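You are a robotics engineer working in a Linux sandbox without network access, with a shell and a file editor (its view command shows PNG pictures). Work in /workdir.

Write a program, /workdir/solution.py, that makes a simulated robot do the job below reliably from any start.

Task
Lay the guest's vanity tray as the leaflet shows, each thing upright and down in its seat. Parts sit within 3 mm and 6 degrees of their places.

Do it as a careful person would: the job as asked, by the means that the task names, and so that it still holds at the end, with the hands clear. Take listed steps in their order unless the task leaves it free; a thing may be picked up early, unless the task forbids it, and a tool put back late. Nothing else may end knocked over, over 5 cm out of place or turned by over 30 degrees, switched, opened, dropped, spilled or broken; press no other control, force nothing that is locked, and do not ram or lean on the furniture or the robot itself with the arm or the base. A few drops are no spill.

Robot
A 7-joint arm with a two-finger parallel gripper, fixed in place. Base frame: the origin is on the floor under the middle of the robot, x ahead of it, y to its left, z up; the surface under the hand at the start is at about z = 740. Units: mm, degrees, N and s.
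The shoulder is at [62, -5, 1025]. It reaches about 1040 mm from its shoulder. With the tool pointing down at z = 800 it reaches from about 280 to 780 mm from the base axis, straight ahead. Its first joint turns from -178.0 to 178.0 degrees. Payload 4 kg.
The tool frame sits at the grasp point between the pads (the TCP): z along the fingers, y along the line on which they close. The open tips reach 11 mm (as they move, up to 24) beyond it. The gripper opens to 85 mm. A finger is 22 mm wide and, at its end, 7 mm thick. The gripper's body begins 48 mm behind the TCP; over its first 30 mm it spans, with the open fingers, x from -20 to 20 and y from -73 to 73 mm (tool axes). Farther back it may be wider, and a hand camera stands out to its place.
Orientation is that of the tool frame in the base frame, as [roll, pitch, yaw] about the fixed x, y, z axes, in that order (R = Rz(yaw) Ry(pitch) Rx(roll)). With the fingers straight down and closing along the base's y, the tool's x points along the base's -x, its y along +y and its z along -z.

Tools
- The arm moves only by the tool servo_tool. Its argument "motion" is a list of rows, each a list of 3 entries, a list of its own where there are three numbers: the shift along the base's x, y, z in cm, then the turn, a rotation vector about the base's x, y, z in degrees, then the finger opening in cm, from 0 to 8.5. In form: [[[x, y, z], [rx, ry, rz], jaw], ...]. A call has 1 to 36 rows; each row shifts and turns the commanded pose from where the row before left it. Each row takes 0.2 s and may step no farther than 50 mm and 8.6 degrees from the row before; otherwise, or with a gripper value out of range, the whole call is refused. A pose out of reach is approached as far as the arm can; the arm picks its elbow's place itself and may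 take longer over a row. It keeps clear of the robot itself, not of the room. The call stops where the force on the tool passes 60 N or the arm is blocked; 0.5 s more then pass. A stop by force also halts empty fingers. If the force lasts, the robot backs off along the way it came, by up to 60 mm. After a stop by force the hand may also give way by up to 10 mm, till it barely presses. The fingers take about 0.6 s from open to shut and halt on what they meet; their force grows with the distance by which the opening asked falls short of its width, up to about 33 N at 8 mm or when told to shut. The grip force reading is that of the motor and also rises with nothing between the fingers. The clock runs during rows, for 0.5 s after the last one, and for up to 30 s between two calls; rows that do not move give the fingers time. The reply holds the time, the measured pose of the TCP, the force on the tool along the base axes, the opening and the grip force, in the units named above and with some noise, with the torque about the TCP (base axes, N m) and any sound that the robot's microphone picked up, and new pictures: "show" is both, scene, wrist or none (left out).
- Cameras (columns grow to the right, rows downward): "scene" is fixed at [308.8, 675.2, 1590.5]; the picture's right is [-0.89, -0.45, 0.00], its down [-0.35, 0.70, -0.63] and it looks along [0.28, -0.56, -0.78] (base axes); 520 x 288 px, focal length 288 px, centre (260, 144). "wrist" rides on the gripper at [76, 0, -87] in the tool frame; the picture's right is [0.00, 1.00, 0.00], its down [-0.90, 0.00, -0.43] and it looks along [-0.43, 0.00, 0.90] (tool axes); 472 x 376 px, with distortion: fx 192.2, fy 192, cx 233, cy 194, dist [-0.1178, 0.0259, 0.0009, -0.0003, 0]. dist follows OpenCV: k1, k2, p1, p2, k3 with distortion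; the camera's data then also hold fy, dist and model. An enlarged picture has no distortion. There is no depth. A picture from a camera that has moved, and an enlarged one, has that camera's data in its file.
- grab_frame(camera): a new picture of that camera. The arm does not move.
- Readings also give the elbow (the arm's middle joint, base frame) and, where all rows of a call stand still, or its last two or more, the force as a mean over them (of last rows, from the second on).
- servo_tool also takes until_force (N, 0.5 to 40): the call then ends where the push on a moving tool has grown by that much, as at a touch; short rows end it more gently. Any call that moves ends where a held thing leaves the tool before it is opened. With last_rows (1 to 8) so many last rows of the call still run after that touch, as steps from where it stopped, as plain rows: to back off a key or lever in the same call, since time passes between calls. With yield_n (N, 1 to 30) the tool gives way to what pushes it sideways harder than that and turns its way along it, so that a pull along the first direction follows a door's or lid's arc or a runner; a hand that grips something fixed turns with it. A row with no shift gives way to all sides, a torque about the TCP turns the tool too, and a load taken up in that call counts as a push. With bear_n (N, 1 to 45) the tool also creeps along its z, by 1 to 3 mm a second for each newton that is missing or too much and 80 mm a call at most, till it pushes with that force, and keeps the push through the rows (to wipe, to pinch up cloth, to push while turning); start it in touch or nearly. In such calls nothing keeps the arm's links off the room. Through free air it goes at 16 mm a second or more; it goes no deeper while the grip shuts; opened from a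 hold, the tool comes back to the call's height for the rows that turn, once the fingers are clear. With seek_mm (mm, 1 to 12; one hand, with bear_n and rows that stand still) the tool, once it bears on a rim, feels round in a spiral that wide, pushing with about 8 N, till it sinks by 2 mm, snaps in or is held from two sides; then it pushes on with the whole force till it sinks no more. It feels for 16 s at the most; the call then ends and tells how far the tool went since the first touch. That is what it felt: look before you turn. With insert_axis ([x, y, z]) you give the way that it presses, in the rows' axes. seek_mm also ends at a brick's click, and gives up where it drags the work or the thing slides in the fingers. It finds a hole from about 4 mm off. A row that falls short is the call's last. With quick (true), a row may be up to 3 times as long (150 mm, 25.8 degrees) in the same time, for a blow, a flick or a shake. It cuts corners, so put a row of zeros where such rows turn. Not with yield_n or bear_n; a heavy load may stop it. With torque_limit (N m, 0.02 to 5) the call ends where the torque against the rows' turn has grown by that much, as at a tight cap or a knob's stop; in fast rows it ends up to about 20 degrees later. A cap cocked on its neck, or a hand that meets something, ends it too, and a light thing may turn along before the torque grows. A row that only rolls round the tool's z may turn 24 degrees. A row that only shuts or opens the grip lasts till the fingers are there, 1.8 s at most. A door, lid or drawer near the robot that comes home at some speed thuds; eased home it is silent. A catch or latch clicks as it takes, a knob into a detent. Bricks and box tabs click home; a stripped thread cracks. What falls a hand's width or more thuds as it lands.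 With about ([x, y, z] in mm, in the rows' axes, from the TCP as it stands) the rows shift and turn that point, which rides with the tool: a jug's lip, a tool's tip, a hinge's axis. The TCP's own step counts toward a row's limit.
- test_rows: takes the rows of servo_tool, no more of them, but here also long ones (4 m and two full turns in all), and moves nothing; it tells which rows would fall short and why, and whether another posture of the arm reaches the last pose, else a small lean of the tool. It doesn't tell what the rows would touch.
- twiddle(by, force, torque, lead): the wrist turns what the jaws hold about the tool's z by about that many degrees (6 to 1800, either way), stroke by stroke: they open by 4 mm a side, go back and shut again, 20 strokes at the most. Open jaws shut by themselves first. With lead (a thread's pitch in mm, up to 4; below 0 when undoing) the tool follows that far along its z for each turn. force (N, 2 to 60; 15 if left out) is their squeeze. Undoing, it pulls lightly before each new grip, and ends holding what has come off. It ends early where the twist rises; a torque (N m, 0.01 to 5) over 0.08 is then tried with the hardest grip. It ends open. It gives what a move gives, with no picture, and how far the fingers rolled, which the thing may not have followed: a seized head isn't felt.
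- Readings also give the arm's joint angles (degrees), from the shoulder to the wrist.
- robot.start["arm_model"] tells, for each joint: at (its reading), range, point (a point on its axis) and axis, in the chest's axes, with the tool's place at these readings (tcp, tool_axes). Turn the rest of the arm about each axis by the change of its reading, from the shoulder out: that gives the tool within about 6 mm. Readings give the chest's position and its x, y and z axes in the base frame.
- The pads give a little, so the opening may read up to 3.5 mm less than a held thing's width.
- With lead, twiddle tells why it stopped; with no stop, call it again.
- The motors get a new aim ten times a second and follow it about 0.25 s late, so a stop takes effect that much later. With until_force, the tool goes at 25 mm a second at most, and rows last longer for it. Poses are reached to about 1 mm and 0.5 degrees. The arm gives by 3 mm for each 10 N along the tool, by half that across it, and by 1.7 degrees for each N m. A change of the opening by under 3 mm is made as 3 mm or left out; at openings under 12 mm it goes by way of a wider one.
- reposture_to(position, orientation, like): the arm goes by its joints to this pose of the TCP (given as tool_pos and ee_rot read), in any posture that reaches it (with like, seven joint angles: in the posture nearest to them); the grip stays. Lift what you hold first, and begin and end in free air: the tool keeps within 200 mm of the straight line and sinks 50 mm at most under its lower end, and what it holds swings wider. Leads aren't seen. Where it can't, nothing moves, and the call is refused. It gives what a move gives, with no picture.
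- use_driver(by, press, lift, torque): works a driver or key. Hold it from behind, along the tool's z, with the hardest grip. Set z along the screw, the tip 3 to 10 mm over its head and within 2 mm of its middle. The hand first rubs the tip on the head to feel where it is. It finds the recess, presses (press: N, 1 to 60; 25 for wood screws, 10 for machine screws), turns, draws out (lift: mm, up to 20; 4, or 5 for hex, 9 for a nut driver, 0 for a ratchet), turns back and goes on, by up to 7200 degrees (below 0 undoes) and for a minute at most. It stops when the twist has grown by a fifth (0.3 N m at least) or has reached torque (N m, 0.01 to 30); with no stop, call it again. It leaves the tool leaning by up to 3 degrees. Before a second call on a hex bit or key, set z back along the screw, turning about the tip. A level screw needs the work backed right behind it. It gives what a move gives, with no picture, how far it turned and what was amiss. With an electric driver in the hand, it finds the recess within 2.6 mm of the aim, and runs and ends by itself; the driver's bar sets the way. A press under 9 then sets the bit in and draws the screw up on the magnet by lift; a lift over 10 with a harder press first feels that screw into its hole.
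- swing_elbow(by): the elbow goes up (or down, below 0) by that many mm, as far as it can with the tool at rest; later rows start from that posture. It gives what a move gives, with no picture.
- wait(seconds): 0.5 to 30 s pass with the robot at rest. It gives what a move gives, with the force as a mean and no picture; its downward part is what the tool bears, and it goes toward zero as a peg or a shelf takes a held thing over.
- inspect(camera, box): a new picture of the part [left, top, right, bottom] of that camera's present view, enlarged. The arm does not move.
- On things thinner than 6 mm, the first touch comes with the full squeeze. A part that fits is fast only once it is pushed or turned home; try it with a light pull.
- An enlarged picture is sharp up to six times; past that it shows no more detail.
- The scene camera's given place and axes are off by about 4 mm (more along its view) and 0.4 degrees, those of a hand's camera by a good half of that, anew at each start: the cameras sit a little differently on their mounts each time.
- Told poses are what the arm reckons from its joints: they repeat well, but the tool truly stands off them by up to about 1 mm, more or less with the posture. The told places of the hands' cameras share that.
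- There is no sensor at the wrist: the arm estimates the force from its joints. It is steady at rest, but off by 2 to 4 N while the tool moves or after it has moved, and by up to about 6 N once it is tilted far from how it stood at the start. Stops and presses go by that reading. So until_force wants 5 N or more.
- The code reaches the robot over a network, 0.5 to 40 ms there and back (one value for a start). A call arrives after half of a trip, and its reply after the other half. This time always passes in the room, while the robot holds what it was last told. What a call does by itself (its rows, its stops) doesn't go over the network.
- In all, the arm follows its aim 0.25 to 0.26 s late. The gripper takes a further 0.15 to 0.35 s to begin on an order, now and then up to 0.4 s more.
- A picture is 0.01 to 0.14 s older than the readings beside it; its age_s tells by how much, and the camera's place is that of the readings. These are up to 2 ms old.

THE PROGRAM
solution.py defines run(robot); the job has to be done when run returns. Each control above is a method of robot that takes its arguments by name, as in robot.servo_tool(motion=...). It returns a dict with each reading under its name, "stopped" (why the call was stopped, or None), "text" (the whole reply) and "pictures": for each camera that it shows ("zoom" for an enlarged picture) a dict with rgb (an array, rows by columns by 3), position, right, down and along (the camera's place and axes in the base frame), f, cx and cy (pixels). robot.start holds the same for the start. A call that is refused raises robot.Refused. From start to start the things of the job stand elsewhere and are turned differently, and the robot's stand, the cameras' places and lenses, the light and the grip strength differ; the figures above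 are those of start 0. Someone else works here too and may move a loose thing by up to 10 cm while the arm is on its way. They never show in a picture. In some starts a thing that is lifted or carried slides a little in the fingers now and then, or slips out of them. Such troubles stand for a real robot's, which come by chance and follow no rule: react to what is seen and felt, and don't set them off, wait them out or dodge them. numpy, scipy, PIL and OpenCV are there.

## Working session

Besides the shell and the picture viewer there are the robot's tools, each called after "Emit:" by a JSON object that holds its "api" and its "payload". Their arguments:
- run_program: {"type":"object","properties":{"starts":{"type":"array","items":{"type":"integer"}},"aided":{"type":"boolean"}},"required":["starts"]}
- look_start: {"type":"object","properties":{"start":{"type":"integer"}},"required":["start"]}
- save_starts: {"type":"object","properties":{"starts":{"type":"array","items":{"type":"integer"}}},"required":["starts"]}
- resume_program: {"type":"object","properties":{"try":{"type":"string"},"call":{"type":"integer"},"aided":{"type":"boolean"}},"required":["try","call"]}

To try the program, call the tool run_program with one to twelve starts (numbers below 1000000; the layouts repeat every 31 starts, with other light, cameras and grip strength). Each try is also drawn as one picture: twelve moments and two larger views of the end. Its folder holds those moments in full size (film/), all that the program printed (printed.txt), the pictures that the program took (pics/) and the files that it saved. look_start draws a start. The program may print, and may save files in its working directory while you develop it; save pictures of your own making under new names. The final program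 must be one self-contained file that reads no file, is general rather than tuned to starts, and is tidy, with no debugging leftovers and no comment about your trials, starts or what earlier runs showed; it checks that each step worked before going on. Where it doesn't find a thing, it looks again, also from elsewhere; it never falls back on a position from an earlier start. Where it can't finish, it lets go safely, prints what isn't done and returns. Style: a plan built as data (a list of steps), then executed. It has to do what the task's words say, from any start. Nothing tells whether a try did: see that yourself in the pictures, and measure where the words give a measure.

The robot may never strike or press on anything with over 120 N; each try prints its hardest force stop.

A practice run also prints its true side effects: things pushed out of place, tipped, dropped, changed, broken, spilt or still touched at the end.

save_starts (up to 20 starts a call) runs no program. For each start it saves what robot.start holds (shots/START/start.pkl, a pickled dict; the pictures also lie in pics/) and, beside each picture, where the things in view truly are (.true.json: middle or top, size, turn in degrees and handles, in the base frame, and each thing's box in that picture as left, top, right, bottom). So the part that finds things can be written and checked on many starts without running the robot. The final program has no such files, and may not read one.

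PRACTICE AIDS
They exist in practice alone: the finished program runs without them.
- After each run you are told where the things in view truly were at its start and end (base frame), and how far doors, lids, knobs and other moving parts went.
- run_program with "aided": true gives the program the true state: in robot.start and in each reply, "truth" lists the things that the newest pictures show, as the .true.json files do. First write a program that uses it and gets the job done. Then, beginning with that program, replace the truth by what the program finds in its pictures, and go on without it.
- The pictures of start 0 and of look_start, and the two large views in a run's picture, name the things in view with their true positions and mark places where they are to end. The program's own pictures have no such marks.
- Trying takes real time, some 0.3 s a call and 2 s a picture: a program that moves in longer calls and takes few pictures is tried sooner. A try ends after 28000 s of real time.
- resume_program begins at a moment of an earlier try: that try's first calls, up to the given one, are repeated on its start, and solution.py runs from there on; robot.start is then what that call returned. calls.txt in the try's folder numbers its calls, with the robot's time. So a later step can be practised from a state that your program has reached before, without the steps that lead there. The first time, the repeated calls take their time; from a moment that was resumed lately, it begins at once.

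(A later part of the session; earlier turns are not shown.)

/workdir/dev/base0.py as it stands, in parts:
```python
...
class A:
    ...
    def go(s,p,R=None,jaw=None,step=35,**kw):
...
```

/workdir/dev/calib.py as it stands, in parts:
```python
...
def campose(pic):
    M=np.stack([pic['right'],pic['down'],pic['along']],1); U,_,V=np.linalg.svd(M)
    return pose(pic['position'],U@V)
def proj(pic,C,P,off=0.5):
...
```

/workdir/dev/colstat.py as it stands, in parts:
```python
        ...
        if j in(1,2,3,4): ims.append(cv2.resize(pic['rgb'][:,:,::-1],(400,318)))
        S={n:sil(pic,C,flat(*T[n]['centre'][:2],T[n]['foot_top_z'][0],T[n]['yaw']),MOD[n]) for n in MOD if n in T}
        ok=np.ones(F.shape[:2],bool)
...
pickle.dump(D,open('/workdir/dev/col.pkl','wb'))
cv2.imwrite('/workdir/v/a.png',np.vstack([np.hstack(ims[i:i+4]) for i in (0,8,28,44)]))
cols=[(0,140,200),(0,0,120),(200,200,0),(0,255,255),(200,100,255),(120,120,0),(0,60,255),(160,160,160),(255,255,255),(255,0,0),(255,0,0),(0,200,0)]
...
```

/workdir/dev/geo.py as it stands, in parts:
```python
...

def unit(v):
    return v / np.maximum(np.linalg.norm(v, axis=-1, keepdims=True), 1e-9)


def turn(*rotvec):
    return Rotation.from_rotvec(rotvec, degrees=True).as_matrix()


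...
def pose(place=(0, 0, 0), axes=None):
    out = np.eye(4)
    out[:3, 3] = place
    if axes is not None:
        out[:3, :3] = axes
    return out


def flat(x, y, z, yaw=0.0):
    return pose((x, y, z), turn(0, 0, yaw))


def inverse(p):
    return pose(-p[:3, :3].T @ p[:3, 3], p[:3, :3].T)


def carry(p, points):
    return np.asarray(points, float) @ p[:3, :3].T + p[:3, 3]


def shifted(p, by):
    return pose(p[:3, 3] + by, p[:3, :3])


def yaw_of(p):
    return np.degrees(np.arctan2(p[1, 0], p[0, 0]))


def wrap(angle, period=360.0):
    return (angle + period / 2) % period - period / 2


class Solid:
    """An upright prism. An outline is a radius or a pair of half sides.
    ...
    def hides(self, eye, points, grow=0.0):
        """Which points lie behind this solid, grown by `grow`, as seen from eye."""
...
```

```bash
cd /workdir/dev; cat > m0_head.py <<'EOF'
"""Lays the guest's vanity tray in the order of its leaflet.

Things are found by colour and outline, then measured by fitting their edges. Each part is measured
again in the fingers, in one picture with its seat, lowered under a force guard, and checked after it
is let go. Units are mm, degrees and N; a pose is a 4 x 4 matrix in the base frame.
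"""
from dataclasses import dataclass
from functools import cached_property

import cv2
import numpy as np
from scipy.optimize import least_squares
from scipy.spatial.transform import Rotation

UP = np.array([0.0, 0.0, 1.0])
TABLE_Z = 740.0


class Mishap(Exception):
    """A step did not go as planned."""


EOF
python3 - <<'EOF'
s=open('geo.py').read()
s=s[s.index('def unit'):]
s='# ---------------------------------------------------------------- geometry\n\n'+s
s=s.replace('''def wrap(''','''def tilt_of(p):
    return np.degrees(np.arccos(np.clip(p[2, 2], -1, 1)))


def wrap(''')
s+='''
    def distance(self, points):
        """How far points are from this solid; below 0 inside it."""
        p = points - self.at

        def beyond(outline):
            if np.isscalar(outline):
                return np.hypot(p[:, 0], p[:, 1]) - outline
            return joined(np.abs(p[:, 0]) - outline[0], np.abs(p[:, 1]) - outline[1])

        def joined(a, b):
            return np.hypot(np.maximum(a, 0), np.maximum(b, 0)) + np.minimum(np.maximum(a, b), 0)

        gap = joined(beyond(self.outline), np.maximum(p[:, 2] - self.z1, self.z0 - p[:, 2]))
        if self.hole is not None:
            gap = np.maximum(gap, -np.maximum(beyond(self.hole), self.floor - p[:, 2]))
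        return gap

    @cached_property
    def hull(self):
        """Points round the foot, the waist and the top."""
        ring = self.ring(self.outline, max(np.max(self.outline) / 10, 7))[0]
        if not np.isscalar(self.outline):
            corners = np.array([[1, 1, 0], [1, -1, 0], [-1, 1, 0], [-1, -1, 0]])
            ring = np.vstack([ring, corners * [*np.subtract(self.outline, 0.3 * self.rounding), 0]])
        return np.vstack([ring + self.at + z * UP for z in np.linspace(self.z0, self.z1, 3)])


'''
open('m1_geo.py','w').write(s)
EOF
cat > m2_things.py <<'EOF'
# ---------------------------------------------------------------- the things and the plan

@dataclass
class Thing:
    """A shape with its origin in the middle of its foot."""
    solids: list
    colours: dict       # how much each colour speaks for it; the first is its main one
    period: float       # the turn about its own z after which it is the same; 0 if it is round
    ways: tuple = ()    # rotation vectors of the ways in which it can lie other than upright

    @cached_property
    def hull(self):
        return np.vstack([solid.hull for solid in self.solids])

    @cached_property
    def height(self):
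        return self.hull[:, 2].max()

    @cached_property
    def middle(self):
        return self.height / 2 * UP

    @cached_property
    def radius(self):
        return np.linalg.norm(self.hull - self.middle, axis=1).max()

    def resting(self, x, y, z, axes):
        """Its pose with these axes, its middle over (x, y) and its lowest point at z."""
        middle = axes @ self.middle
        return pose((x - middle[0], y - middle[1], z - (self.hull @ axes[2]).min()), axes)


TRAY, LEAFLET = "vanity tray", "leaflet"
THINGS = {
    TRAY: Thing([Solid((101.8, 106.7), 0, 22, (95.2, 100.2), floor=6.4),
                 Solid((30.75, 43.75), 6.4, 14.4, (27.75, 40.75), lead=1.4, at=(-50, 51)),
                 Solid((36.75, 21.75), 6.4, 14.4, (33.75, 18.75), lead=1.4, at=(42, -56)),
                 Solid(17.25, 6.4, 17.8, 13.75, lead=0.9, at=(3, 51)),
                 Solid(28.25, 6.4, 17.8, 24.75, lead=0.9, at=(59, 51)),
                 Solid(32.25, 6.4, 17.8, 28.75, lead=0.9, at=(-50, -56)),
                 *[Solid((4, 2.7), 6.4, 22, at=(x, y)) for x in (-91, 91) for y in (-0.75, -13.25)]],
                {"wood": 1, "yellow": 0}, 360),
    LEAFLET: Thing([Solid((210, 1.5), 0, 300)], {"pale": 1, "table": -0.7, "wood": 0, "yellow": 0}, 360),
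    "divider strip": Thing([Solid((93.9, 2.9), 0, 35.8)], {"brown": 1}, 180, ((90, 0, 0),)),
    "soap rest": Thing([Solid((27, 40), 0, 23.8, (23, 36), floor=4, lead=1.3)], {"teal": 1, "pale": 0, "slate": -0.5},
                       180, ((90, 0, 0), (0, 90, 0), (180, 0, 0))),
    "guest soap": Thing([Solid((21, 34), 0, 32, rounding=7.5)], {"yellow": 1}, 180, ((0, 90, 0), (90, 0, 0))),
    "lotion miniature": Thing([Solid(13.1, 0, 63.6, rounding=0.8), Solid(9.5, 65, 81.6, rounding=0.8)],
                              {"pink": 2, "pale": 0.4}, 0, ((90, 0, 0),)),
    "cotton jar": Thing([Solid(23.9, 0, 71.7, 20.5, floor=6, lead=1)], {"teal": 1}, 0, ((90, 0, 0), (180, 0, 0))),
    "jar stopper": Thing([Solid(19.8, 0, 8), Solid(24.4, 8, 14, rounding=1.2), Solid(8, 14, 30, rounding=1.9)],
                         {"brown": 1}, 0, ((135, 0, 0), (60, 0, 0))),
    "pumice stone": Thing([Solid((33, 18), 0, 28.3, rounding=5.3)], {"pale": 1}, 180, ((90, 0, 0), (0, 90, 0))),
    "rinsing cup": Thing([Solid(28, 0, 84.6, 24.5, floor=6, lead=1)], {"pale": 1}, 0, ((90, 0, 0), (180, 0, 0))),
}


@dataclass
class Step:
    """One picture of the leaflet."""
    part: str
    base: str       # what it is put into
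    seat: tuple     # where its foot comes to stand, in the base's frame
    depth: float    # how far the seat's rim stands above that
    across: float   # the direction in the part's frame along which the fingers close
    width: float    # the part's width there
    tips: float     # how far above its foot the finger tips end


PLAN = [
    Step("divider strip", TRAY, (0, -7, 6), depth=16, across=90, width=6, tips=15),
    Step("soap rest", TRAY, (-50, 51, 6), depth=8.5, across=0, width=54, tips=14),
    Step("guest soap", "soap rest", (0, 0, 4), depth=20, across=0, width=42, tips=18.5),
    Step("lotion miniature", TRAY, (3, 51, 6), depth=12, across=0, width=26, tips=42),
    Step("cotton jar", TRAY, (59, 51, 6), depth=12, across=0, width=48, tips=45),
    Step("jar stopper", "cotton jar", (0, 0, 64), depth=8, across=0, width=16, tips=16),
    Step("pumice stone", TRAY, (42, -56, 6), depth=8.5, across=90, width=36, tips=11.5),
    Step("rinsing cup", TRAY, (-50, -56, 6), depth=12, across=0, width=56, tips=57),
]


# ---------------------------------------------------------------- the hand's shape

def tip_reach(opening):
    """How far the finger tips reach beyond the TCP."""
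    return np.sqrt(57.15 ** 2 - (opening / 2 - 5.5) ** 2) - 32.9


def hand_solids(opening):
    """What the hand hides from its camera, in the tool frame."""
    tip, half = tip_reach(opening), opening / 2
    solids = [Solid((30, 75), -100, -62)]
    for side in (-1, 1):
        solids += [Solid((11, 4), tip - 45, tip, at=(0, side * (half + 4))),
                   Solid((12, 5), tip - 45, tip - 17, at=(0, side * (half + 12))),
                   Solid((19, 14), -70, tip - 39, at=(0, side * (half + 15))),
                   Solid((19, 35), -70, tip - 52, at=(0, side * (min(half, 13) + 35)))]
    return solids


def hand_points(opening):
    """Points on the hand's skin in the tool frame, and the room that each should be given."""
    tip, half = tip_reach(opening), opening / 2
    found = []
    for back, thickness, wide, room in ((0, 7.5, 11, 1), (9, 7.5, 11, 1), (18, 12, 11, 2), (28, 15, 12, 3),
                                        (38, 24, 19, 4), (50, 30, 20, 5)):
        found += [(x, side * (half + out), tip - back, room)
                  for x in (-wide, 0, wide) for side in (-1, 1) for out in (0, thickness / 2, thickness)]
    found += [(x, y, -48, 6) for x in (-20, 0, 20) for y in np.linspace(-73, 73, 11)]
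    found += [(x, y, z, 8) for x in (-80, -60, -40, 40, 60, 78, 95) for y in (-18, 0, 18) for z in (-72, -110)]
    found += [(x, y, -150, 10) for x in (60, 85) for y in (-45, 0, 45)]
    found += [(47 * np.cos(a), 47 * np.sin(a), z, 10)
              for a in np.arange(12) * np.pi / 6 for z in (-75, -120, -170, -230, -310)]
    found = np.array(found)
    return found[:, :3], found[:, 3]


EOF
cat > m3_vision.py <<'EOF'
# ---------------------------------------------------------------- seeing

# Log brightness, log red/green and log green/blue relative to the table top: mean and Cholesky factor.
COLOURS = {
    "table": ((0, 0, 0), (0.15, 0, 0.013, -0.003, 0.001, 0.017)),
    "slate": ((-0.63, -0.1, -0.18), (0.2, 0, 0.016, -0.001, 0.005, 0.02)),
    "wood": ((-0.3, 0.1, 0.19), (0.27, -0.021, 0.023, -0.039, 0.038, 0.037)),
    "brown": ((-0.92, 0.19, 0.08), (0.389, -0.021, 0.067, -0.048, 0.076, 0.033)),
    "teal": ((-1.1, -0.82, -0.17), (0.376, 0.201, 0.196, 0.001, 0.003, 0.03)),
    "yellow": ((0.05, -0.01, 0.09), (0.232, -0.002, 0.016, -0.007, 0.007, 0.023)),
    "pink": ((-0.49, 0.26, -0.2), (0.249, -0.006, 0.053, 0.001, -0.011, 0.032)),
    "pale": ((-0.25, -0.06, -0.1), (0.33, 0.001, 0.016, -0.006, 0.008, 0.021)),
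    "black": ((-1.6, -0.05, -0.07), (0.25, 0, 0.03, 0, 0, 0.05)),
}


def colour_densities(tones):
    densities = []
    for mean, factor in COLOURS.values():
        lower = np.zeros((3, 3))
        lower[np.tril_indices(3)] = factor
        square = np.sum(((tones - np.float32(mean)) @ np.linalg.inv(lower).T.astype(np.float32)) ** 2, -1)
        densities.append((1 + square / 5) ** -4 / np.float32(np.linalg.det(lower)))
    return np.stack(densities, -1)


class Camera:
    """What has been learnt about a camera: how it is off its told place, and its tint."""

    def __init__(self, name, first):
        self.name, self.lens = name, first
        self.size = np.array(first["rgb"].shape[1::-1], float)
        self.offset = np.eye(4)
        self.tint = None


class Picture:
    """An undistorted picture, with the hand's pose and opening when it was taken."""

    def __init__(self, camera, data, hand, opening):
        self.camera, self.rgb, self.hand, self.opening = camera, data["rgb"], hand, opening
        axes = np.stack([data["right"], data["down"], data["along"]], 1)
        self.told = pose(data["position"], Rotation.from_matrix(axes).as_matrix())
        self.f, self.centre = data["f"], np.array([data["cx"], data["cy"]]) - 0.5

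    @property
    def eye(self):
        return self.told @ self.camera.offset

    def project(self, points):
        p = carry(inverse(self.eye), points)
        return self.centre + self.f * p[..., :2] / np.maximum(p[..., 2:], 1.0)

    def on_level(self, pixels, z):
        """Where the rays of these pixels come down to height z."""
        flat_rays = (np.asarray(pixels, float) - self.centre) / self.f
        rays = np.concatenate([flat_rays, np.ones_like(flat_rays[..., :1])], -1) @ self.eye[:3, :3].T
        return self.eye[:3, 3] + rays * (z - self.eye[2, 3]) / np.minimum(rays[..., 2:], -1e-3)

    def inside(self, pixels, border=0):
        return np.all((pixels >= border) & (pixels <= self.camera.size - 1 - border), -1)

    def scale(self, point):
        """Pixels to the millimetre at this point."""
        return self.f / max(carry(inverse(self.eye), point)[2], 1.0)

    def hidden(self, points, others):
        """Which points are behind the hand or behind other things, given as {name: pose}."""
        bodies = [(THINGS[name].solids, place) for name, place in others.items()]
        hidden = np.zeros(len(points), bool)
        for solids, place in bodies + [(hand_solids(self.opening), self.hand)]:
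            back = inverse(place)
            eye, local = carry(back, self.eye[:3, 3]), carry(back, points)
            for solid in solids:
                hidden |= solid.hides(eye, local, 1.2)
        return hidden

    def outlines(self, solids, place):
        return [cv2.convexHull(self.project(carry(place, solid.hull)).astype(np.float32))[:, 0] for solid in solids]

    def cover(self, solids, place):
        mask = np.zeros(self.rgb.shape[:2], np.uint8)
        for outline in self.outlines(solids, place):
            cv2.fillConvexPoly(mask, np.round(np.clip(outline, -5000, 5000)).astype(np.int32), 1)
        return mask > 0

    @cached_property
    def slopes(self):
        """The picture's slopes along its columns and rows, in units of its grain."""
        smooth = cv2.GaussianBlur(self.rgb.astype(np.float32), (0, 0), 0.8)
        slopes = [cv2.Sobel(smooth, cv2.CV_32F, *d, scale=1 / 8) for d in ((1, 0), (0, 1))]
        grain = max(float(np.median(np.linalg.norm(slopes[0], axis=2))), 0.8)
        return [slope / grain for slope in slopes]

    @cached_property
    def colours(self):
        """For each pixel, the odds of each colour."""
        logs = np.log(cv2.GaussianBlur(self.rgb.astype(np.float32), (0, 0), 0.8) + 8)
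        tones = np.stack([logs.mean(2), logs[..., 0] - logs[..., 1], logs[..., 1] - logs[..., 2]], -1)
        if self.camera.tint is None:
            self.camera.tint = self.table_tint(tones)
        some = tones[::8, ::8].reshape(-1, 3)
        zeros = [np.float32([level, *self.camera.tint]) for level in np.arange(4.5, 6.3, 0.08)]
        zero = max(zeros, key=lambda z: np.log(colour_densities(some - z).sum(-1) + 30).sum())
        densities = colour_densities(tones - zero)
        return densities / (densities.sum(-1, keepdims=True) + 0.3)

    def table_tint(self, tones):
        """The hue of the commonest bright tone within the arm's reach ahead."""
        rows, columns = np.mgrid[0:tones.shape[0]:5, 0:tones.shape[1]:5]
        ground = self.on_level(np.stack([columns, rows], -1), TABLE_Z)
        tones = tones[rows, columns][(ground[..., 0] > 420) & (np.hypot(ground[..., 0], ground[..., 1]) < 950)]
        tones = tones[tones[:, 0] > np.percentile(tones[:, 0], 45)]
        near = np.exp(-np.sum(((tones[::10, None] - tones) / [0.25, 0.025, 0.04]) ** 2, 2))
        weight = near[near.sum(1).argmax()]
        return (weight @ tones / weight.sum())[1:]

    def odds(self, colour):
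        return self.colours[..., list(COLOURS).index(colour)]

    def votes(self, name):
        """For each pixel, how much its colour speaks for (above 0) or against this thing."""
        return self.colours @ np.float32([THINGS[name].colours.get(colour, -1) for colour in COLOURS])

    def ridges(self, pixels, normals, reach, count):
        """The strongest edges across each pixel's normal: their offsets and strengths from 0 to 1."""
        steps = np.arange(-reach - 1, reach + 1.1, 0.5 if reach < 12 else 1.0)
        along = normals[:, ::-1] * [1, -1]
        gx = gy = 0
        for side in (-2, 0, 2):
            grid = ((pixels + side * along)[:, None] + steps[:, None] * normals[:, None]).astype(np.float32)
            gx = gx + cv2.remap(self.slopes[0], grid, None, cv2.INTER_LINEAR) / 3
            gy = gy + cv2.remap(self.slopes[1], grid, None, cv2.INTER_LINEAR) / 3
        nx, ny = normals[:, 0, None, None], normals[:, 1, None, None]
        across, askew = np.linalg.norm(gx * nx + gy * ny, axis=2), np.linalg.norm(gx * ny - gy * nx, axis=2)
        before, here, after = across[:, :-2], across[:, 1:-1], across[:, 2:]
        strength = np.maximum(here - 1.5 * askew[:, 1:-1] - 1, 0) * (here >= before) * (here > after)
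        offset = steps[1:-1] + (steps[1] - steps[0]) / 2 * (before - after) / np.minimum(before - 2 * here + after, -1e-6)
        best = np.argsort(-strength, axis=1)[:, :count]
        strength = np.take_along_axis(strength, best, 1)
        return np.take_along_axis(offset, best, 1) * (strength > 0), strength / (strength + 3)

    def edges(self, name, place, others):
        """The thing's visible edge points: in space, in the picture, and their normals there."""
        thing = THINGS[name]
        eye = carry(inverse(place), self.eye[:3, 3])
        step = np.clip(thing.radius / 25, 1.5, 4)
        points, tangents, probes = map(np.vstack, zip(*(solid.edges(eye, step) for solid in thing.solids)))
        probes = probes + 0.35 * unit(eye - probes)
        seen = ~np.any([solid.hides(eye, probes, -0.45 * solid.rounding) for solid in thing.solids], 0)
        points, tangents = carry(place, points[seen]), tangents[seen] @ place[:3, :3].T
        pixels = self.project(points)
        run = self.project(points + tangents) - pixels
        seen = self.inside(pixels, 5) & ~self.hidden(points + 2 * unit(self.eye[:3, 3] - points), others)
        seen &= np.linalg.norm(run, axis=1) > 0.25 * self.scale(place[:3, 3])
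        return points[seen], pixels[seen], unit(run[seen])[:, ::-1] * [1, -1]


@dataclass
class Fit:
    """A measured pose, and the share of the visible edges that bear it out."""
    pose: np.ndarray
    quality: float


def fit_edges(pictures, name, guess, spread, others, frame=None):
    """Moves a thing from `guess` till its edges meet those of the pictures.

    `spread` tells how far the guess may be off: along x, y, z and about them, in `frame` if one is given.
    """
    spread = np.array(spread, float)
    if frame is None:
        frame = pose(carry(guess, THINGS[name].middle))
    others = {other: place for other, place in others.items() if other != name}
    random = np.random.default_rng(0)

    def moved(u):
        return frame @ pose(u[:3] * spread[:3], turn(*(u[3:] * spread[3:]))) @ inverse(frame) @ guess

    u, quality = np.zeros(6), 0.0
    for scatter, starts in ((1.0, 160), (0.3, 50), (0.0, 1), (0.0, 1)):
        slopes, offsets, strengths = [], [], []
        for picture in pictures:
            points, pixels, normals = picture.edges(name, moved(u), others)
            if len(points) < 8:
                continue
            if starts > 1 and len(points) > 260:
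                points, pixels, normals = (a[np.linspace(0, len(a) - 1, 260).astype(int)] for a in (points, pixels, normals))
            local = carry(inverse(moved(u)), points)
            slope = np.stack([np.sum((picture.project(carry(moved(u + 0.01 * e), local)) - pixels) * normals, 1) * 100
                              for e in np.eye(6)], 1)
            reach = min(2.5 * scatter * np.linalg.norm(slope, axis=1).max(), 90) + 4
            offset, strength = picture.ridges(pixels, normals, round(reach), 10 if starts > 1 else 3)
            slopes.append(slope)
            offsets.append(np.pad(offset, ((0, 0), (0, 10 - offset.shape[1]))))
            strengths.append(np.pad(strength, ((0, 0), (0, 10 - offset.shape[1]))))
        if not slopes:
            return Fit(guess, 0.0)
        slope, offset, strength = (np.vstack(a).astype(np.float32) for a in (slopes, offsets, strengths))
        change = scatter * random.normal(size=(starts, 6)) * (np.arange(starts) > 0)[:, None]
        widest = max(0.3 * scatter * np.median(np.linalg.norm(slope, axis=1)), 1.3)
        for width in np.geomspace(widest, 1.0 if starts > 1 else 0.8, 8 if starts > 1 else 5):
            shift = (change @ slope.T).astype(np.float32)
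            pull = strength * np.exp(-0.5 * ((offset - shift[..., None]) / np.float32(width)) ** 2)
            weight = pull.max(2)
            target = offset[np.arange(len(offset)), pull.argmax(2)]
            weighted = weight[..., None] * slope * (100 / len(slope) / width ** 2)
            normal = weighted.transpose(0, 2, 1) @ slope + np.eye(6)
            change = np.linalg.solve(normal, (np.sum(weighted * target[..., None], 1) - u)[..., None])[..., 0]
        best = np.argmax(weight.mean(1) - 0.004 * np.sum((u + change) ** 2, 1))
        u = u + change[best]
        quality = float(np.mean(weight[best] > 0.2)) * min(len(slope) / 40, 1.0)
    return Fit(moved(u), quality)


def colour_match(picture, name, place, others):
    """How well the colours at a pose suit the thing, from -1 to 1; None if too little of it shows."""
    whole = picture.cover(THINGS[name].solids, place)
    free = whole & ~picture.cover(hand_solids(picture.opening), picture.hand)
    distance = np.linalg.norm(carry(place, THINGS[name].middle) - picture.eye[:3, 3])
    for other, spot in others.items():
        nearer = np.linalg.norm(carry(spot, THINGS[other].middle) - picture.eye[:3, 3]) < distance + 15
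        if other not in (name, TRAY) and (nearer or name == TRAY):
            free &= ~picture.cover(THINGS[other].solids, spot)
    if free.sum() < max(0.3 * whole.sum(), 30) or not picture.inside(picture.project(carry(place, THINGS[name].middle)), 3):
        return None
    return float(picture.votes(name)[free].mean())


def match_outlines(picture, name, votes, seed, attitudes):
    """Slides the thing's outline, in each attitude, over the votes round a seed; gives (score, pose) pairs."""
    thing = THINGS[name]
    scale = picture.scale(seed)
    shrink = min(1.0, (50 if thing.radius > 80 else 24) / (thing.radius * scale))
    half = int(2.3 * thing.radius * scale * shrink) + 3
    origin = picture.project(seed) - half / shrink
    patch = cv2.warpAffine(cv2.blur(votes, (int(1 / shrink),) * 2), np.c_[np.eye(2) / shrink, origin], (2 * half + 1,) * 2,
                           flags=cv2.INTER_LINEAR | cv2.WARP_INVERSE_MAP)
    found = []
    for axes in attitudes:
        place = thing.resting(seed[0], seed[1], TABLE_Z + (0 if name in (TRAY, LEAFLET) else 4), axes)
        outlines = [(outline - origin) * shrink for outline in picture.outlines(thing.solids, place)]
        corner = np.floor(np.vstack(outlines).min(0)) - 4
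        size = (np.ceil(np.vstack(outlines).max(0)) - corner + 5).astype(int)
        if size.max() >= len(patch):
            continue
        inner = np.zeros(size[::-1], np.uint8)
        for outline in outlines:
            cv2.fillConvexPoly(inner, np.round((outline - corner) * 16).astype(np.int32), 1, shift=4)
        band = cv2.dilate(inner, np.ones((7, 7))) - inner
        score = (cv2.matchTemplate(patch, inner.astype(np.float32), cv2.TM_CCORR) / inner.sum()
                 - cv2.matchTemplate(np.maximum(patch, 0), band.astype(np.float32), cv2.TM_CCORR) / band.sum())
        _, top, _, where = cv2.minMaxLoc(score)
        middle = carry(place, thing.middle)
        there = picture.on_level(picture.project(middle) + (where - corner) / shrink, middle[2])
        found.append((top, shifted(place, there - middle)))
    return sorted(found, key=lambda pair: -pair[0])


def attitudes_of(name, fallen):
    """The axes in which a thing is looked for."""
    thing = THINGS[name]
    if name == LEAFLET:
        return [turn(0, 0, yaw) @ turn(-28, 0, 0) for yaw in range(-150, -29, 6)]
    upright = np.arange(0, 90 if name == TRAY else max(thing.period, 1), 5 if thing.radius > 80 else 12)
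    attitudes = [turn(0, 0, yaw) for yaw in upright]
    for way in thing.ways if fallen else ():
        span = 1 if thing.period == 0 and way[0] == 180 else 360
        attitudes += [turn(0, 0, yaw) @ turn(*way) for yaw in np.arange(0, span, 6 if thing.radius > 80 else 15)]
    return attitudes


def spot(picture, name, others, allowed, fallen=False):
    """Looks for a thing all over a picture; gives (merit, pose) pairs, the best first."""
    thing = THINGS[name]
    others = {other: place for other, place in others.items() if other != name}
    masked = picture.cover(hand_solids(picture.opening), picture.hand)
    for other, place in others.items():
        if other != TRAY:
            masked |= picture.cover(THINGS[other].solids, place)
    votes = np.where(masked, np.float32(-0.1), picture.votes(name))
    level = TABLE_Z + thing.height / 2
    blur = min(thing.radius / 4, 12 if name in (TRAY, LEAFLET) else 7) * picture.scale(picture.on_level(picture.camera.size / 2, level))
    heat = cv2.GaussianBlur(picture.odds(next(iter(thing.colours))) * ~masked, (0, 0), blur)
    rows, columns = np.mgrid[0:heat.shape[0]:3, 0:heat.shape[1]:3]
    ground = picture.on_level(np.stack([columns, rows], -1), level)
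    heat = heat[rows, columns] * allowed(ground)
    rough = []
    while heat.max() > 0.12 and len(rough) < 18:
        seed = ground[np.unravel_index(heat.argmax(), heat.shape)]
        heat[np.linalg.norm(ground - seed, axis=-1) < 0.9 * thing.radius] = 0
        rough += match_outlines(picture, name, votes, seed, attitudes_of(name, fallen))[:3]
    found = []
    for score, place in sorted(rough, key=lambda pair: -pair[0])[:5 if fallen else 2]:
        if score < 0.05:
            break
        score, place = (match_outlines(picture, name, votes, carry(place, thing.middle), [place[:3, :3]]) or [(score, place)])[0]
        if not allowed(carry(place, thing.middle)):
            continue
        wide = 8 if name in (TRAY, LEAFLET) else 3
        spread = (wide, wide, 2, 0, 0, 4 if thing.period or tilt_of(place) > 10 else 0)
        for yaw in (0, 90, 180, 270) if name == TRAY else (0,):
            fit = fit_edges([picture], name, place @ flat(0, 0, 0, yaw), spread, others)
            found.append((min(score, 1.0) + fit.quality, fit.pose))
    return sorted(found, key=lambda pair: -pair[0])


EOF
cat > lib.py <<'EOF'
import glob,pickle,time
for _f in ('m0_head','m1_geo','m2_things','m3_vision'):
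    exec(compile(open(f'/workdir/dev/{_f}.py').read(),f'/workdir/dev/{_f}.py','exec'))
def draw(pic,items,others={},k=2):
    im=cv2.resize(pic.rgb[:,:,::-1],None,fx=k,fy=k,interpolation=cv2.INTER_CUBIC)
    for n,p in items:
        P,uv,nn=pic.edges(n,p,{a:b for a,b in others.items() if a!=n})
        if len(P)==0: continue
        o,s=pic.ridges(uv,nn,4,3); ok=(s*np.exp(-.5*(o/.8)**2)).max(1)>.2
        for a,g in zip(uv,ok): cv2.circle(im,tuple(np.round((a+.5)*k-.5).astype(int)),1 if k>1 else 0,(0,255,0) if g else (0,0,255),-1)
    return im
def grid(ims,cols,out):
    h=max(i.shape[0] for i in ims); w=max(i.shape[1] for i in ims); M=np.zeros((h*((len(ims)+cols-1)//cols),w*cols,3),np.uint8)
    for k,i in enumerate(ims): M[k//cols*h:k//cols*h+i.shape[0],k%cols*w:k%cols*w+i.shape[1]]=i
    cv2.imwrite('/workdir/v/'+out,M)
def load6(f):
    L=pickle.load(open(f,'rb')); T={t['name']:t for v in L for t in v['truth']}
    cams={'scene':Camera('scene',L[0]['pic']),'wrist':Camera('wrist',L[1]['pic'])}
    P=[(v['tag'],Picture(cams[v['cam']],v['pic'],pose(v['p'],v['R']),v['opening'])) for v in L]
    return P,{n:flat(*t['centre'][:2],t['foot_top_z'][0],t['yaw']) for n,t in T.items()}
EOF
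cat > t_leaf.py <<'EOF'
from lib import *
ims=[]
for f in sorted(glob.glob('/workdir/runs/006_*/log.pkl')):
    P,T=load6(f); pic=P[0][1]; t=time.time()
    c=spot(pic,LEAFLET,{},lambda g:(g[...,0]>600)&(g[...,0]<1200)&(np.abs(g[...,1])<600))
    if not c: print(f,'none'); continue
    ft=fit_edges([pic],LEAFLET,c[0][1],(10,10,4,0,4,3),{})
    tr=T.get('vanity tray leaflet')
    print(f[-15:-8],round(c[0][0],2),np.round(c[0][1][:3,3]),round(yaw_of(c[0][1])),'|',round(ft.quality,2),np.round(ft.pose[:3,3]),round(tilt_of(ft.pose),1),None if tr is None else (np.round(carry(inverse(tr),ft.pose[:3,3])),round(yaw_of(tr))),round(time.time()-t,1))
    im=draw(pic,[(LEAFLET,c[0][1])],k=1); ims.append(im)
grid(ims,3,'a.png')
EOF
python3 t_leaf.py
```

```text
/workdir/runs/006_start1/log.pkl none
/workdir/runs/006_start13/log.pkl none
/workdir/runs/006_start14/log.pkl none
/workdir/runs/006_start15/log.pkl none
/workdir/runs/006_start17/log.pkl none
start18 1.28 [889. 189. 742.] -81 | 0.99 [886. 189. 744.] 29.2 (array([ -1., -91.,   4.]), -81) 0.3
/workdir/runs/006_start19/log.pkl none
/workdir/runs/006_start3/log.pkl none
/workdir/runs/006_start4/log.pkl none
/workdir/runs/006_start6/log.pkl none
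_start8 1.4 [831. 289. 744.] -106 | 0.99 [828. 290. 745.] 29.8 (array([  5., -90.,   5.]), -107) 0.4
/workdir/runs/006_start9/log.pkl none
```

View /workdir/v/a.png

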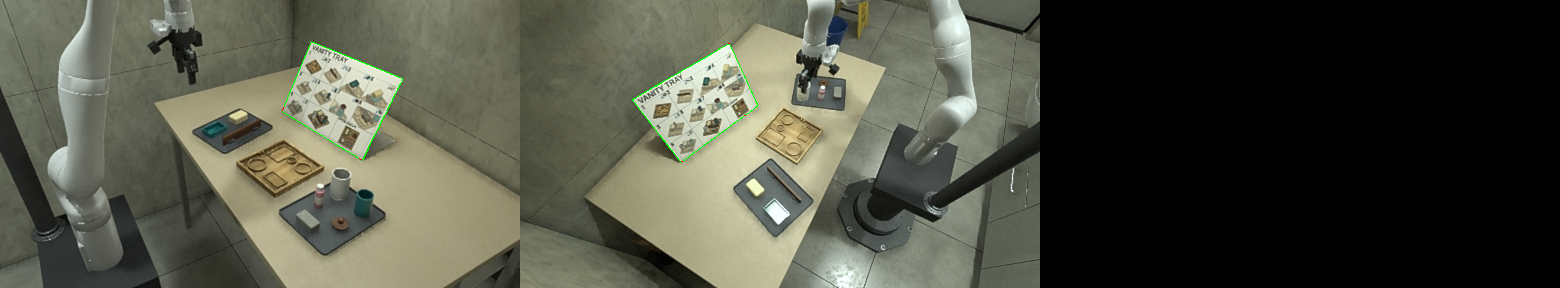

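```bash
cd /workdir; ls; ls dev runs; cat dev/m0_head.py dev/m1_geo.py dev/m2_things.py
```

```text
dev
mont.py
pics
runs
shots
solution.py
start0
v
dev:
base0.py
cal_parts.py
cal_tray.py
calib.py
col.pkl
colstat.py
geo.py
lib.py
m0_head.py
m1_geo.py
m2_things.py
m3_vision.py
rect.py
t_leaf.py

runs:
002_start1
003_start0
004_start0
005_start12
006_start1
006_start13
006_start14
006_start15
006_start17
006_start18
006_start19
006_start3
006_start4
006_start6
006_start8
006_start9
"""Lays the guest's vanity tray in the order of its leaflet.

Things are found by colour and outline, then measured by fitting their edges. Each part is measured
again in the fingers, in one picture with its seat, lowered under a force guard, and checked after it
is let go. Units are mm, degrees and N; a pose is a 4 x 4 matrix in the base frame.
"""
from dataclasses import dataclass
from functools import cached_property

import cv2
import numpy as np
from scipy.optimize import least_squares
from scipy.spatial.transform import Rotation

UP = np.array([0.0, 0.0, 1.0])
TABLE_Z = 740.0


class Mishap(Exception):
    """A step did not go as planned."""


# ---------------------------------------------------------------- geometry

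def unit(v):
    return v / np.maximum(np.linalg.norm(v, axis=-1, keepdims=True), 1e-9)


def turn(*rotvec):
    return Rotation.from_rotvec(rotvec, degrees=True).as_matrix()


def rotvec(matrix):
    return Rotation.from_matrix(matrix).as_rotvec(degrees=True)


def pose(place=(0, 0, 0), axes=None):
    out = np.eye(4)
    out[:3, 3] = place
    if axes is not None:
        out[:3, :3] = axes
    return out


def flat(x, y, z, yaw=0.0):
    return pose((x, y, z), turn(0, 0, yaw))


def inverse(p):
    return pose(-p[:3, :3].T @ p[:3, 3], p[:3, :3].T)


def carry(p, points):
    return np.asarray(points, float) @ p[:3, :3].T + p[:3, 3]


def shifted(p, by):
    return pose(p[:3, 3] + by, p[:3, :3])


def yaw_of(p):
    return np.degrees(np.arctan2(p[1, 0], p[0, 0]))


def tilt_of(p):
    return np.degrees(np.arccos(np.clip(p[2, 2], -1, 1)))


def wrap(angle, period=360.0):
    return (angle + period / 2) % period - period / 2


class Solid:
    """An upright prism. An outline is a radius or a pair of half sides.

    A hole goes down to `floor`, and its mouth is chamfered down by `lead`.
    """

    def __init__(self, outline, z0, z1, hole=None, floor=None, lead=0.0, at=(0, 0), rounding=0.0):
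        self.outline, self.z0, self.z1, self.rounding = outline, z0, z1, rounding
        self.hole, self.floor, self.lead = hole, z0 if floor is None else floor, lead
        self.at = np.array([at[0], at[1], 0.0])

    @staticmethod
    def ring(outline, step):
        """Points along an outline and their outward normals."""
        if np.isscalar(outline):
            count = 4 * int(np.ceil(1.6 * outline / step))
            angle = (np.arange(count) + 0.5) * 2 * np.pi / count
            normal = np.stack([np.cos(angle), np.sin(angle), 0 * angle], 1)
            return outline * normal, normal
        points, normals = [], []
        for axis in (0, 1):
            count = int(np.ceil(2 * outline[1 - axis] / step))
            for side in (-1, 1):
                p, n = np.zeros((count, 3)), np.zeros((count, 3))
                p[:, 1 - axis] = ((2 * np.arange(count) + 1) / count - 1) * max(outline[1 - axis] - 1, 0.5)
                p[:, axis], n[:, axis] = side * outline[axis], side
                points.append(p)
                normals.append(n)
        return np.vstack(points), np.vstack(normals)

    def edges(self, eye, step):
        """Points on edges and contours as seen from eye, their tangents, and points just off them."""
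        eye = eye - self.at
        r = self.rounding
        points, normals = self.ring(np.subtract(self.outline, r), step)
        found = [(points + z * UP, normals, np.tile(cap, (len(points), 1)))
                 for z, cap in ((self.z1 - r, UP), (self.z0 + r, -UP))]
        heights = np.linspace(self.z0 + r, self.z1 - r, int((self.z1 - self.z0) / step) + 2)[1:-1, None] * UP
        core = np.subtract(self.outline, r)
        if np.isscalar(core):
            bearing = np.arctan2(eye[1], eye[0])
            spread = np.arccos(min(self.outline / max(np.hypot(eye[0], eye[1]), 1e-6), 1.0))
            for side in (-1, 1):
                a = bearing + side * spread
                faces = [np.array([np.cos(a + d), np.sin(a + d), 0]) for d in (0, -0.3, 0.3)]
                found.append((core * faces[0] + heights, *(np.tile(f, (len(heights), 1)) for f in faces[1:])))
        else:
            for sx, sy in ((1, 1), (1, -1), (-1, 1), (-1, -1)):
                faces = ([sx, 0.0, 0], [0, sy, 0.0])
                found.append(([sx * core[0], sy * core[1], 0] + heights, *(np.tile(f, (len(heights), 1)) for f in faces)))
        points, first, second = (np.vstack(column) for column in zip(*found))
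        tangent, outward = unit(np.cross(first, second)), unit(first + second)
        sight = unit(eye - points)
        contour = np.sum(first * sight, 1) * np.sum(second * sight, 1) < 0
        across = unit(np.cross(tangent, sight))
        across *= np.sign(np.sum(across * outward, 1, keepdims=True))
        outward = np.where(contour[:, None], across, outward)
        keep = contour | (r < 2)
        points = points + r * outward
        probes = np.where(keep[:, None], points + 0.3 * outward, [0, 0, (self.z0 + self.z1) / 2])
        if self.hole is not None:
            ring, normals = self.ring(self.hole, step)
            along = np.cross(normals, UP)
            points = np.vstack([points, ring + (self.z1 - self.lead) * UP, ring + self.floor * UP])
            probes = np.vstack([probes, ring + (self.z1 + 0.3) * UP, ring - 0.3 * normals + (self.floor + 0.3) * UP])
            tangent = np.vstack([tangent, along, along])
        return points + self.at, tangent, probes + self.at

    @staticmethod
    def span(outline, origin, rays):
        """Where rays enter and leave an endless prism."""
        if np.isscalar(outline):
            a = np.maximum(np.sum(rays[:, :2] ** 2, 1), 1e-9)
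            b = rays[:, :2] @ origin[:2]
            square = b * b - a * (origin[:2] @ origin[:2] - outline ** 2)
            root = np.sqrt(np.maximum(square, 0))
            return (-b - root) / a, (-b + root) / a
        low = (-np.array(outline) - origin[:2]) / rays[:, :2]
        high = (np.array(outline) - origin[:2]) / rays[:, :2]
        return np.minimum(low, high).max(1), np.maximum(low, high).min(1)

    def hides(self, eye, points, grow=0.0):
        """Which points lie behind this solid, grown by `grow`, as seen from eye."""
        rays = points - eye
        rays = np.where(np.abs(rays) < 1e-6, 1e-6, rays)
        origin = eye - self.at
        low, high = (self.z0 - grow - origin[2]) / rays[:, 2], (self.z1 + grow - origin[2]) / rays[:, 2]
        enter, leave = self.span(np.add(self.outline, grow), origin, rays)
        enter = np.maximum(np.maximum(enter, np.minimum(low, high)), 0)
        leave = np.minimum(np.minimum(leave, np.maximum(low, high)), 1)
        hidden = leave > enter
        if self.hole is not None:
            hole_in, hole_out = self.span(np.subtract(self.hole, grow), origin, rays)
            lowest = origin[2] + np.minimum(enter * rays[:, 2], leave * rays[:, 2])
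            hidden &= (hole_in > enter) | (hole_out < leave) | (lowest < self.floor - 0.01)
        return hidden

    def distance(self, points):
        """How far points are from this solid; below 0 inside it."""
        p = points - self.at

        def beyond(outline):
            if np.isscalar(outline):
                return np.hypot(p[:, 0], p[:, 1]) - outline
            return joined(np.abs(p[:, 0]) - outline[0], np.abs(p[:, 1]) - outline[1])

        def joined(a, b):
            return np.hypot(np.maximum(a, 0), np.maximum(b, 0)) + np.minimum(np.maximum(a, b), 0)

        gap = joined(beyond(self.outline), np.maximum(p[:, 2] - self.z1, self.z0 - p[:, 2]))
        if self.hole is not None:
            gap = np.maximum(gap, -np.maximum(beyond(self.hole), self.floor - p[:, 2]))
        return gap

    @cached_property
    def hull(self):
        """Points round the foot, the waist and the top."""
        ring = self.ring(self.outline, max(np.max(self.outline) / 10, 7))[0]
        if not np.isscalar(self.outline):
            corners = np.array([[1, 1, 0], [1, -1, 0], [-1, 1, 0], [-1, -1, 0]])
            ring = np.vstack([ring, corners * [*np.subtract(self.outline, 0.3 * self.rounding), 0]])
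        return np.vstack([ring + self.at + z * UP for z in np.linspace(self.z0, self.z1, 3)])


# ---------------------------------------------------------------- the things and the plan

@dataclass
class Thing:
    """A shape with its origin in the middle of its foot."""
    solids: list
    colours: dict       # how much each colour speaks for it; the first is its main one
    period: float       # the turn about its own z after which it is the same; 0 if it is round
    ways: tuple = ()    # rotation vectors of the ways in which it can lie other than upright

    @cached_property
    def hull(self):
        return np.vstack([solid.hull for solid in self.solids])

    @cached_property
    def height(self):
        return self.hull[:, 2].max()

    @cached_property
    def middle(self):
        return self.height / 2 * UP

    @cached_property
    def radius(self):
        return np.linalg.norm(self.hull - self.middle, axis=1).max()

    def resting(self, x, y, z, axes):
        """Its pose with these axes, its middle over (x, y) and its lowest point at z."""
        middle = axes @ self.middle
        return pose((x - middle[0], y - middle[1], z - (self.hull @ axes[2]).min()), axes)


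TRAY, LEAFLET = "vanity tray", "leaflet"
THINGS = {
    TRAY: Thing([Solid((101.8, 106.7), 0, 22, (95.2, 100.2), floor=6.4),
                 Solid((30.75, 43.75), 6.4, 14.4, (27.75, 40.75), lead=1.4, at=(-50, 51)),
                 Solid((36.75, 21.75), 6.4, 14.4, (33.75, 18.75), lead=1.4, at=(42, -56)),
                 Solid(17.25, 6.4, 17.8, 13.75, lead=0.9, at=(3, 51)),
                 Solid(28.25, 6.4, 17.8, 24.75, lead=0.9, at=(59, 51)),
                 Solid(32.25, 6.4, 17.8, 28.75, lead=0.9, at=(-50, -56)),
                 *[Solid((4, 2.7), 6.4, 22, at=(x, y)) for x in (-91, 91) for y in (-0.75, -13.25)]],
                {"wood": 1, "yellow": 0}, 360),
    LEAFLET: Thing([Solid((210, 1.5), 0, 300)], {"pale": 1, "table": -0.7, "wood": 0, "yellow": 0}, 360),
    "divider strip": Thing([Solid((93.9, 2.9), 0, 35.8)], {"brown": 1}, 180, ((90, 0, 0),)),
    "soap rest": Thing([Solid((27, 40), 0, 23.8, (23, 36), floor=4, lead=1.3)], {"teal": 1, "pale": 0, "slate": -0.5},
                       180, ((90, 0, 0), (0, 90, 0), (180, 0, 0))),
    "guest soap": Thing([Solid((21, 34), 0, 32, rounding=7.5)], {"yellow": 1}, 180, ((0, 90, 0), (90, 0, 0))),
    "lotion miniature": Thing([Solid(13.1, 0, 63.6, rounding=0.8), Solid(9.5, 65, 81.6, rounding=0.8)],
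                              {"pink": 2, "pale": 0.4}, 0, ((90, 0, 0),)),
    "cotton jar": Thing([Solid(23.9, 0, 71.7, 20.5, floor=6, lead=1)], {"teal": 1}, 0, ((90, 0, 0), (180, 0, 0))),
    "jar stopper": Thing([Solid(19.8, 0, 8), Solid(24.4, 8, 14, rounding=1.2), Solid(8, 14, 30, rounding=1.9)],
                         {"brown": 1}, 0, ((135, 0, 0), (60, 0, 0))),
    "pumice stone": Thing([Solid((33, 18), 0, 28.3, rounding=5.3)], {"pale": 1}, 180, ((90, 0, 0), (0, 90, 0))),
    "rinsing cup": Thing([Solid(28, 0, 84.6, 24.5, floor=6, lead=1)], {"pale": 1}, 0, ((90, 0, 0), (180, 0, 0))),
}


@dataclass
class Step:
    """One picture of the leaflet."""
    part: str
    base: str       # what it is put into
    seat: tuple     # where its foot comes to stand, in the base's frame
    depth: float    # how far the seat's rim stands above that
    across: float   # the direction in the part's frame along which the fingers close
    width: float    # the part's width there
    tips: float     # how far above its foot the finger tips end


PLAN = [
    Step("divider strip", TRAY, (0, -7, 6), depth=16, across=90, width=6, tips=15),
    Step("soap rest", TRAY, (-50, 51, 6), depth=8.5, across=0, width=54, tips=14),
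    Step("guest soap", "soap rest", (0, 0, 4), depth=20, across=0, width=42, tips=18.5),
    Step("lotion miniature", TRAY, (3, 51, 6), depth=12, across=0, width=26, tips=42),
    Step("cotton jar", TRAY, (59, 51, 6), depth=12, across=0, width=48, tips=45),
    Step("jar stopper", "cotton jar", (0, 0, 64), depth=8, across=0, width=16, tips=16),
    Step("pumice stone", TRAY, (42, -56, 6), depth=8.5, across=90, width=36, tips=11.5),
    Step("rinsing cup", TRAY, (-50, -56, 6), depth=12, across=0, width=56, tips=57),
]


# ---------------------------------------------------------------- the hand's shape

def tip_reach(opening):
    """How far the finger tips reach beyond the TCP."""
    return np.sqrt(57.15 ** 2 - (opening / 2 - 5.5) ** 2) - 32.9


def hand_solids(opening):
    """What the hand hides from its camera, in the tool frame."""
    tip, half = tip_reach(opening), opening / 2
    solids = [Solid((30, 75), -100, -62)]
    for side in (-1, 1):
        solids += [Solid((11, 4), tip - 45, tip, at=(0, side * (half + 4))),
                   Solid((12, 5), tip - 45, tip - 17, at=(0, side * (half + 12))),
                   Solid((19, 14), -70, tip - 39, at=(0, side * (half + 15))),
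                   Solid((19, 35), -70, tip - 52, at=(0, side * (min(half, 13) + 35)))]
    return solids


def hand_points(opening):
    """Points on the hand's skin in the tool frame, and the room that each should be given."""
    tip, half = tip_reach(opening), opening / 2
    found = []
    for back, thickness, wide, room in ((0, 7.5, 11, 1), (9, 7.5, 11, 1), (18, 12, 11, 2), (28, 15, 12, 3),
                                        (38, 24, 19, 4), (50, 30, 20, 5)):
        found += [(x, side * (half + out), tip - back, room)
                  for x in (-wide, 0, wide) for side in (-1, 1) for out in (0, thickness / 2, thickness)]
    found += [(x, y, -48, 6) for x in (-20, 0, 20) for y in np.linspace(-73, 73, 11)]
    found += [(x, y, z, 8) for x in (-80, -60, -40, 40, 60, 78, 95) for y in (-18, 0, 18) for z in (-72, -110)]
    found += [(x, y, -150, 10) for x in (60, 85) for y in (-45, 0, 45)]
    found += [(47 * np.cos(a), 47 * np.sin(a), z, 10)
              for a in np.arange(12) * np.pi / 6 for z in (-75, -120, -170, -230, -310)]
    found = np.array(found)
    return found[:, :3], found[:, 3]
```

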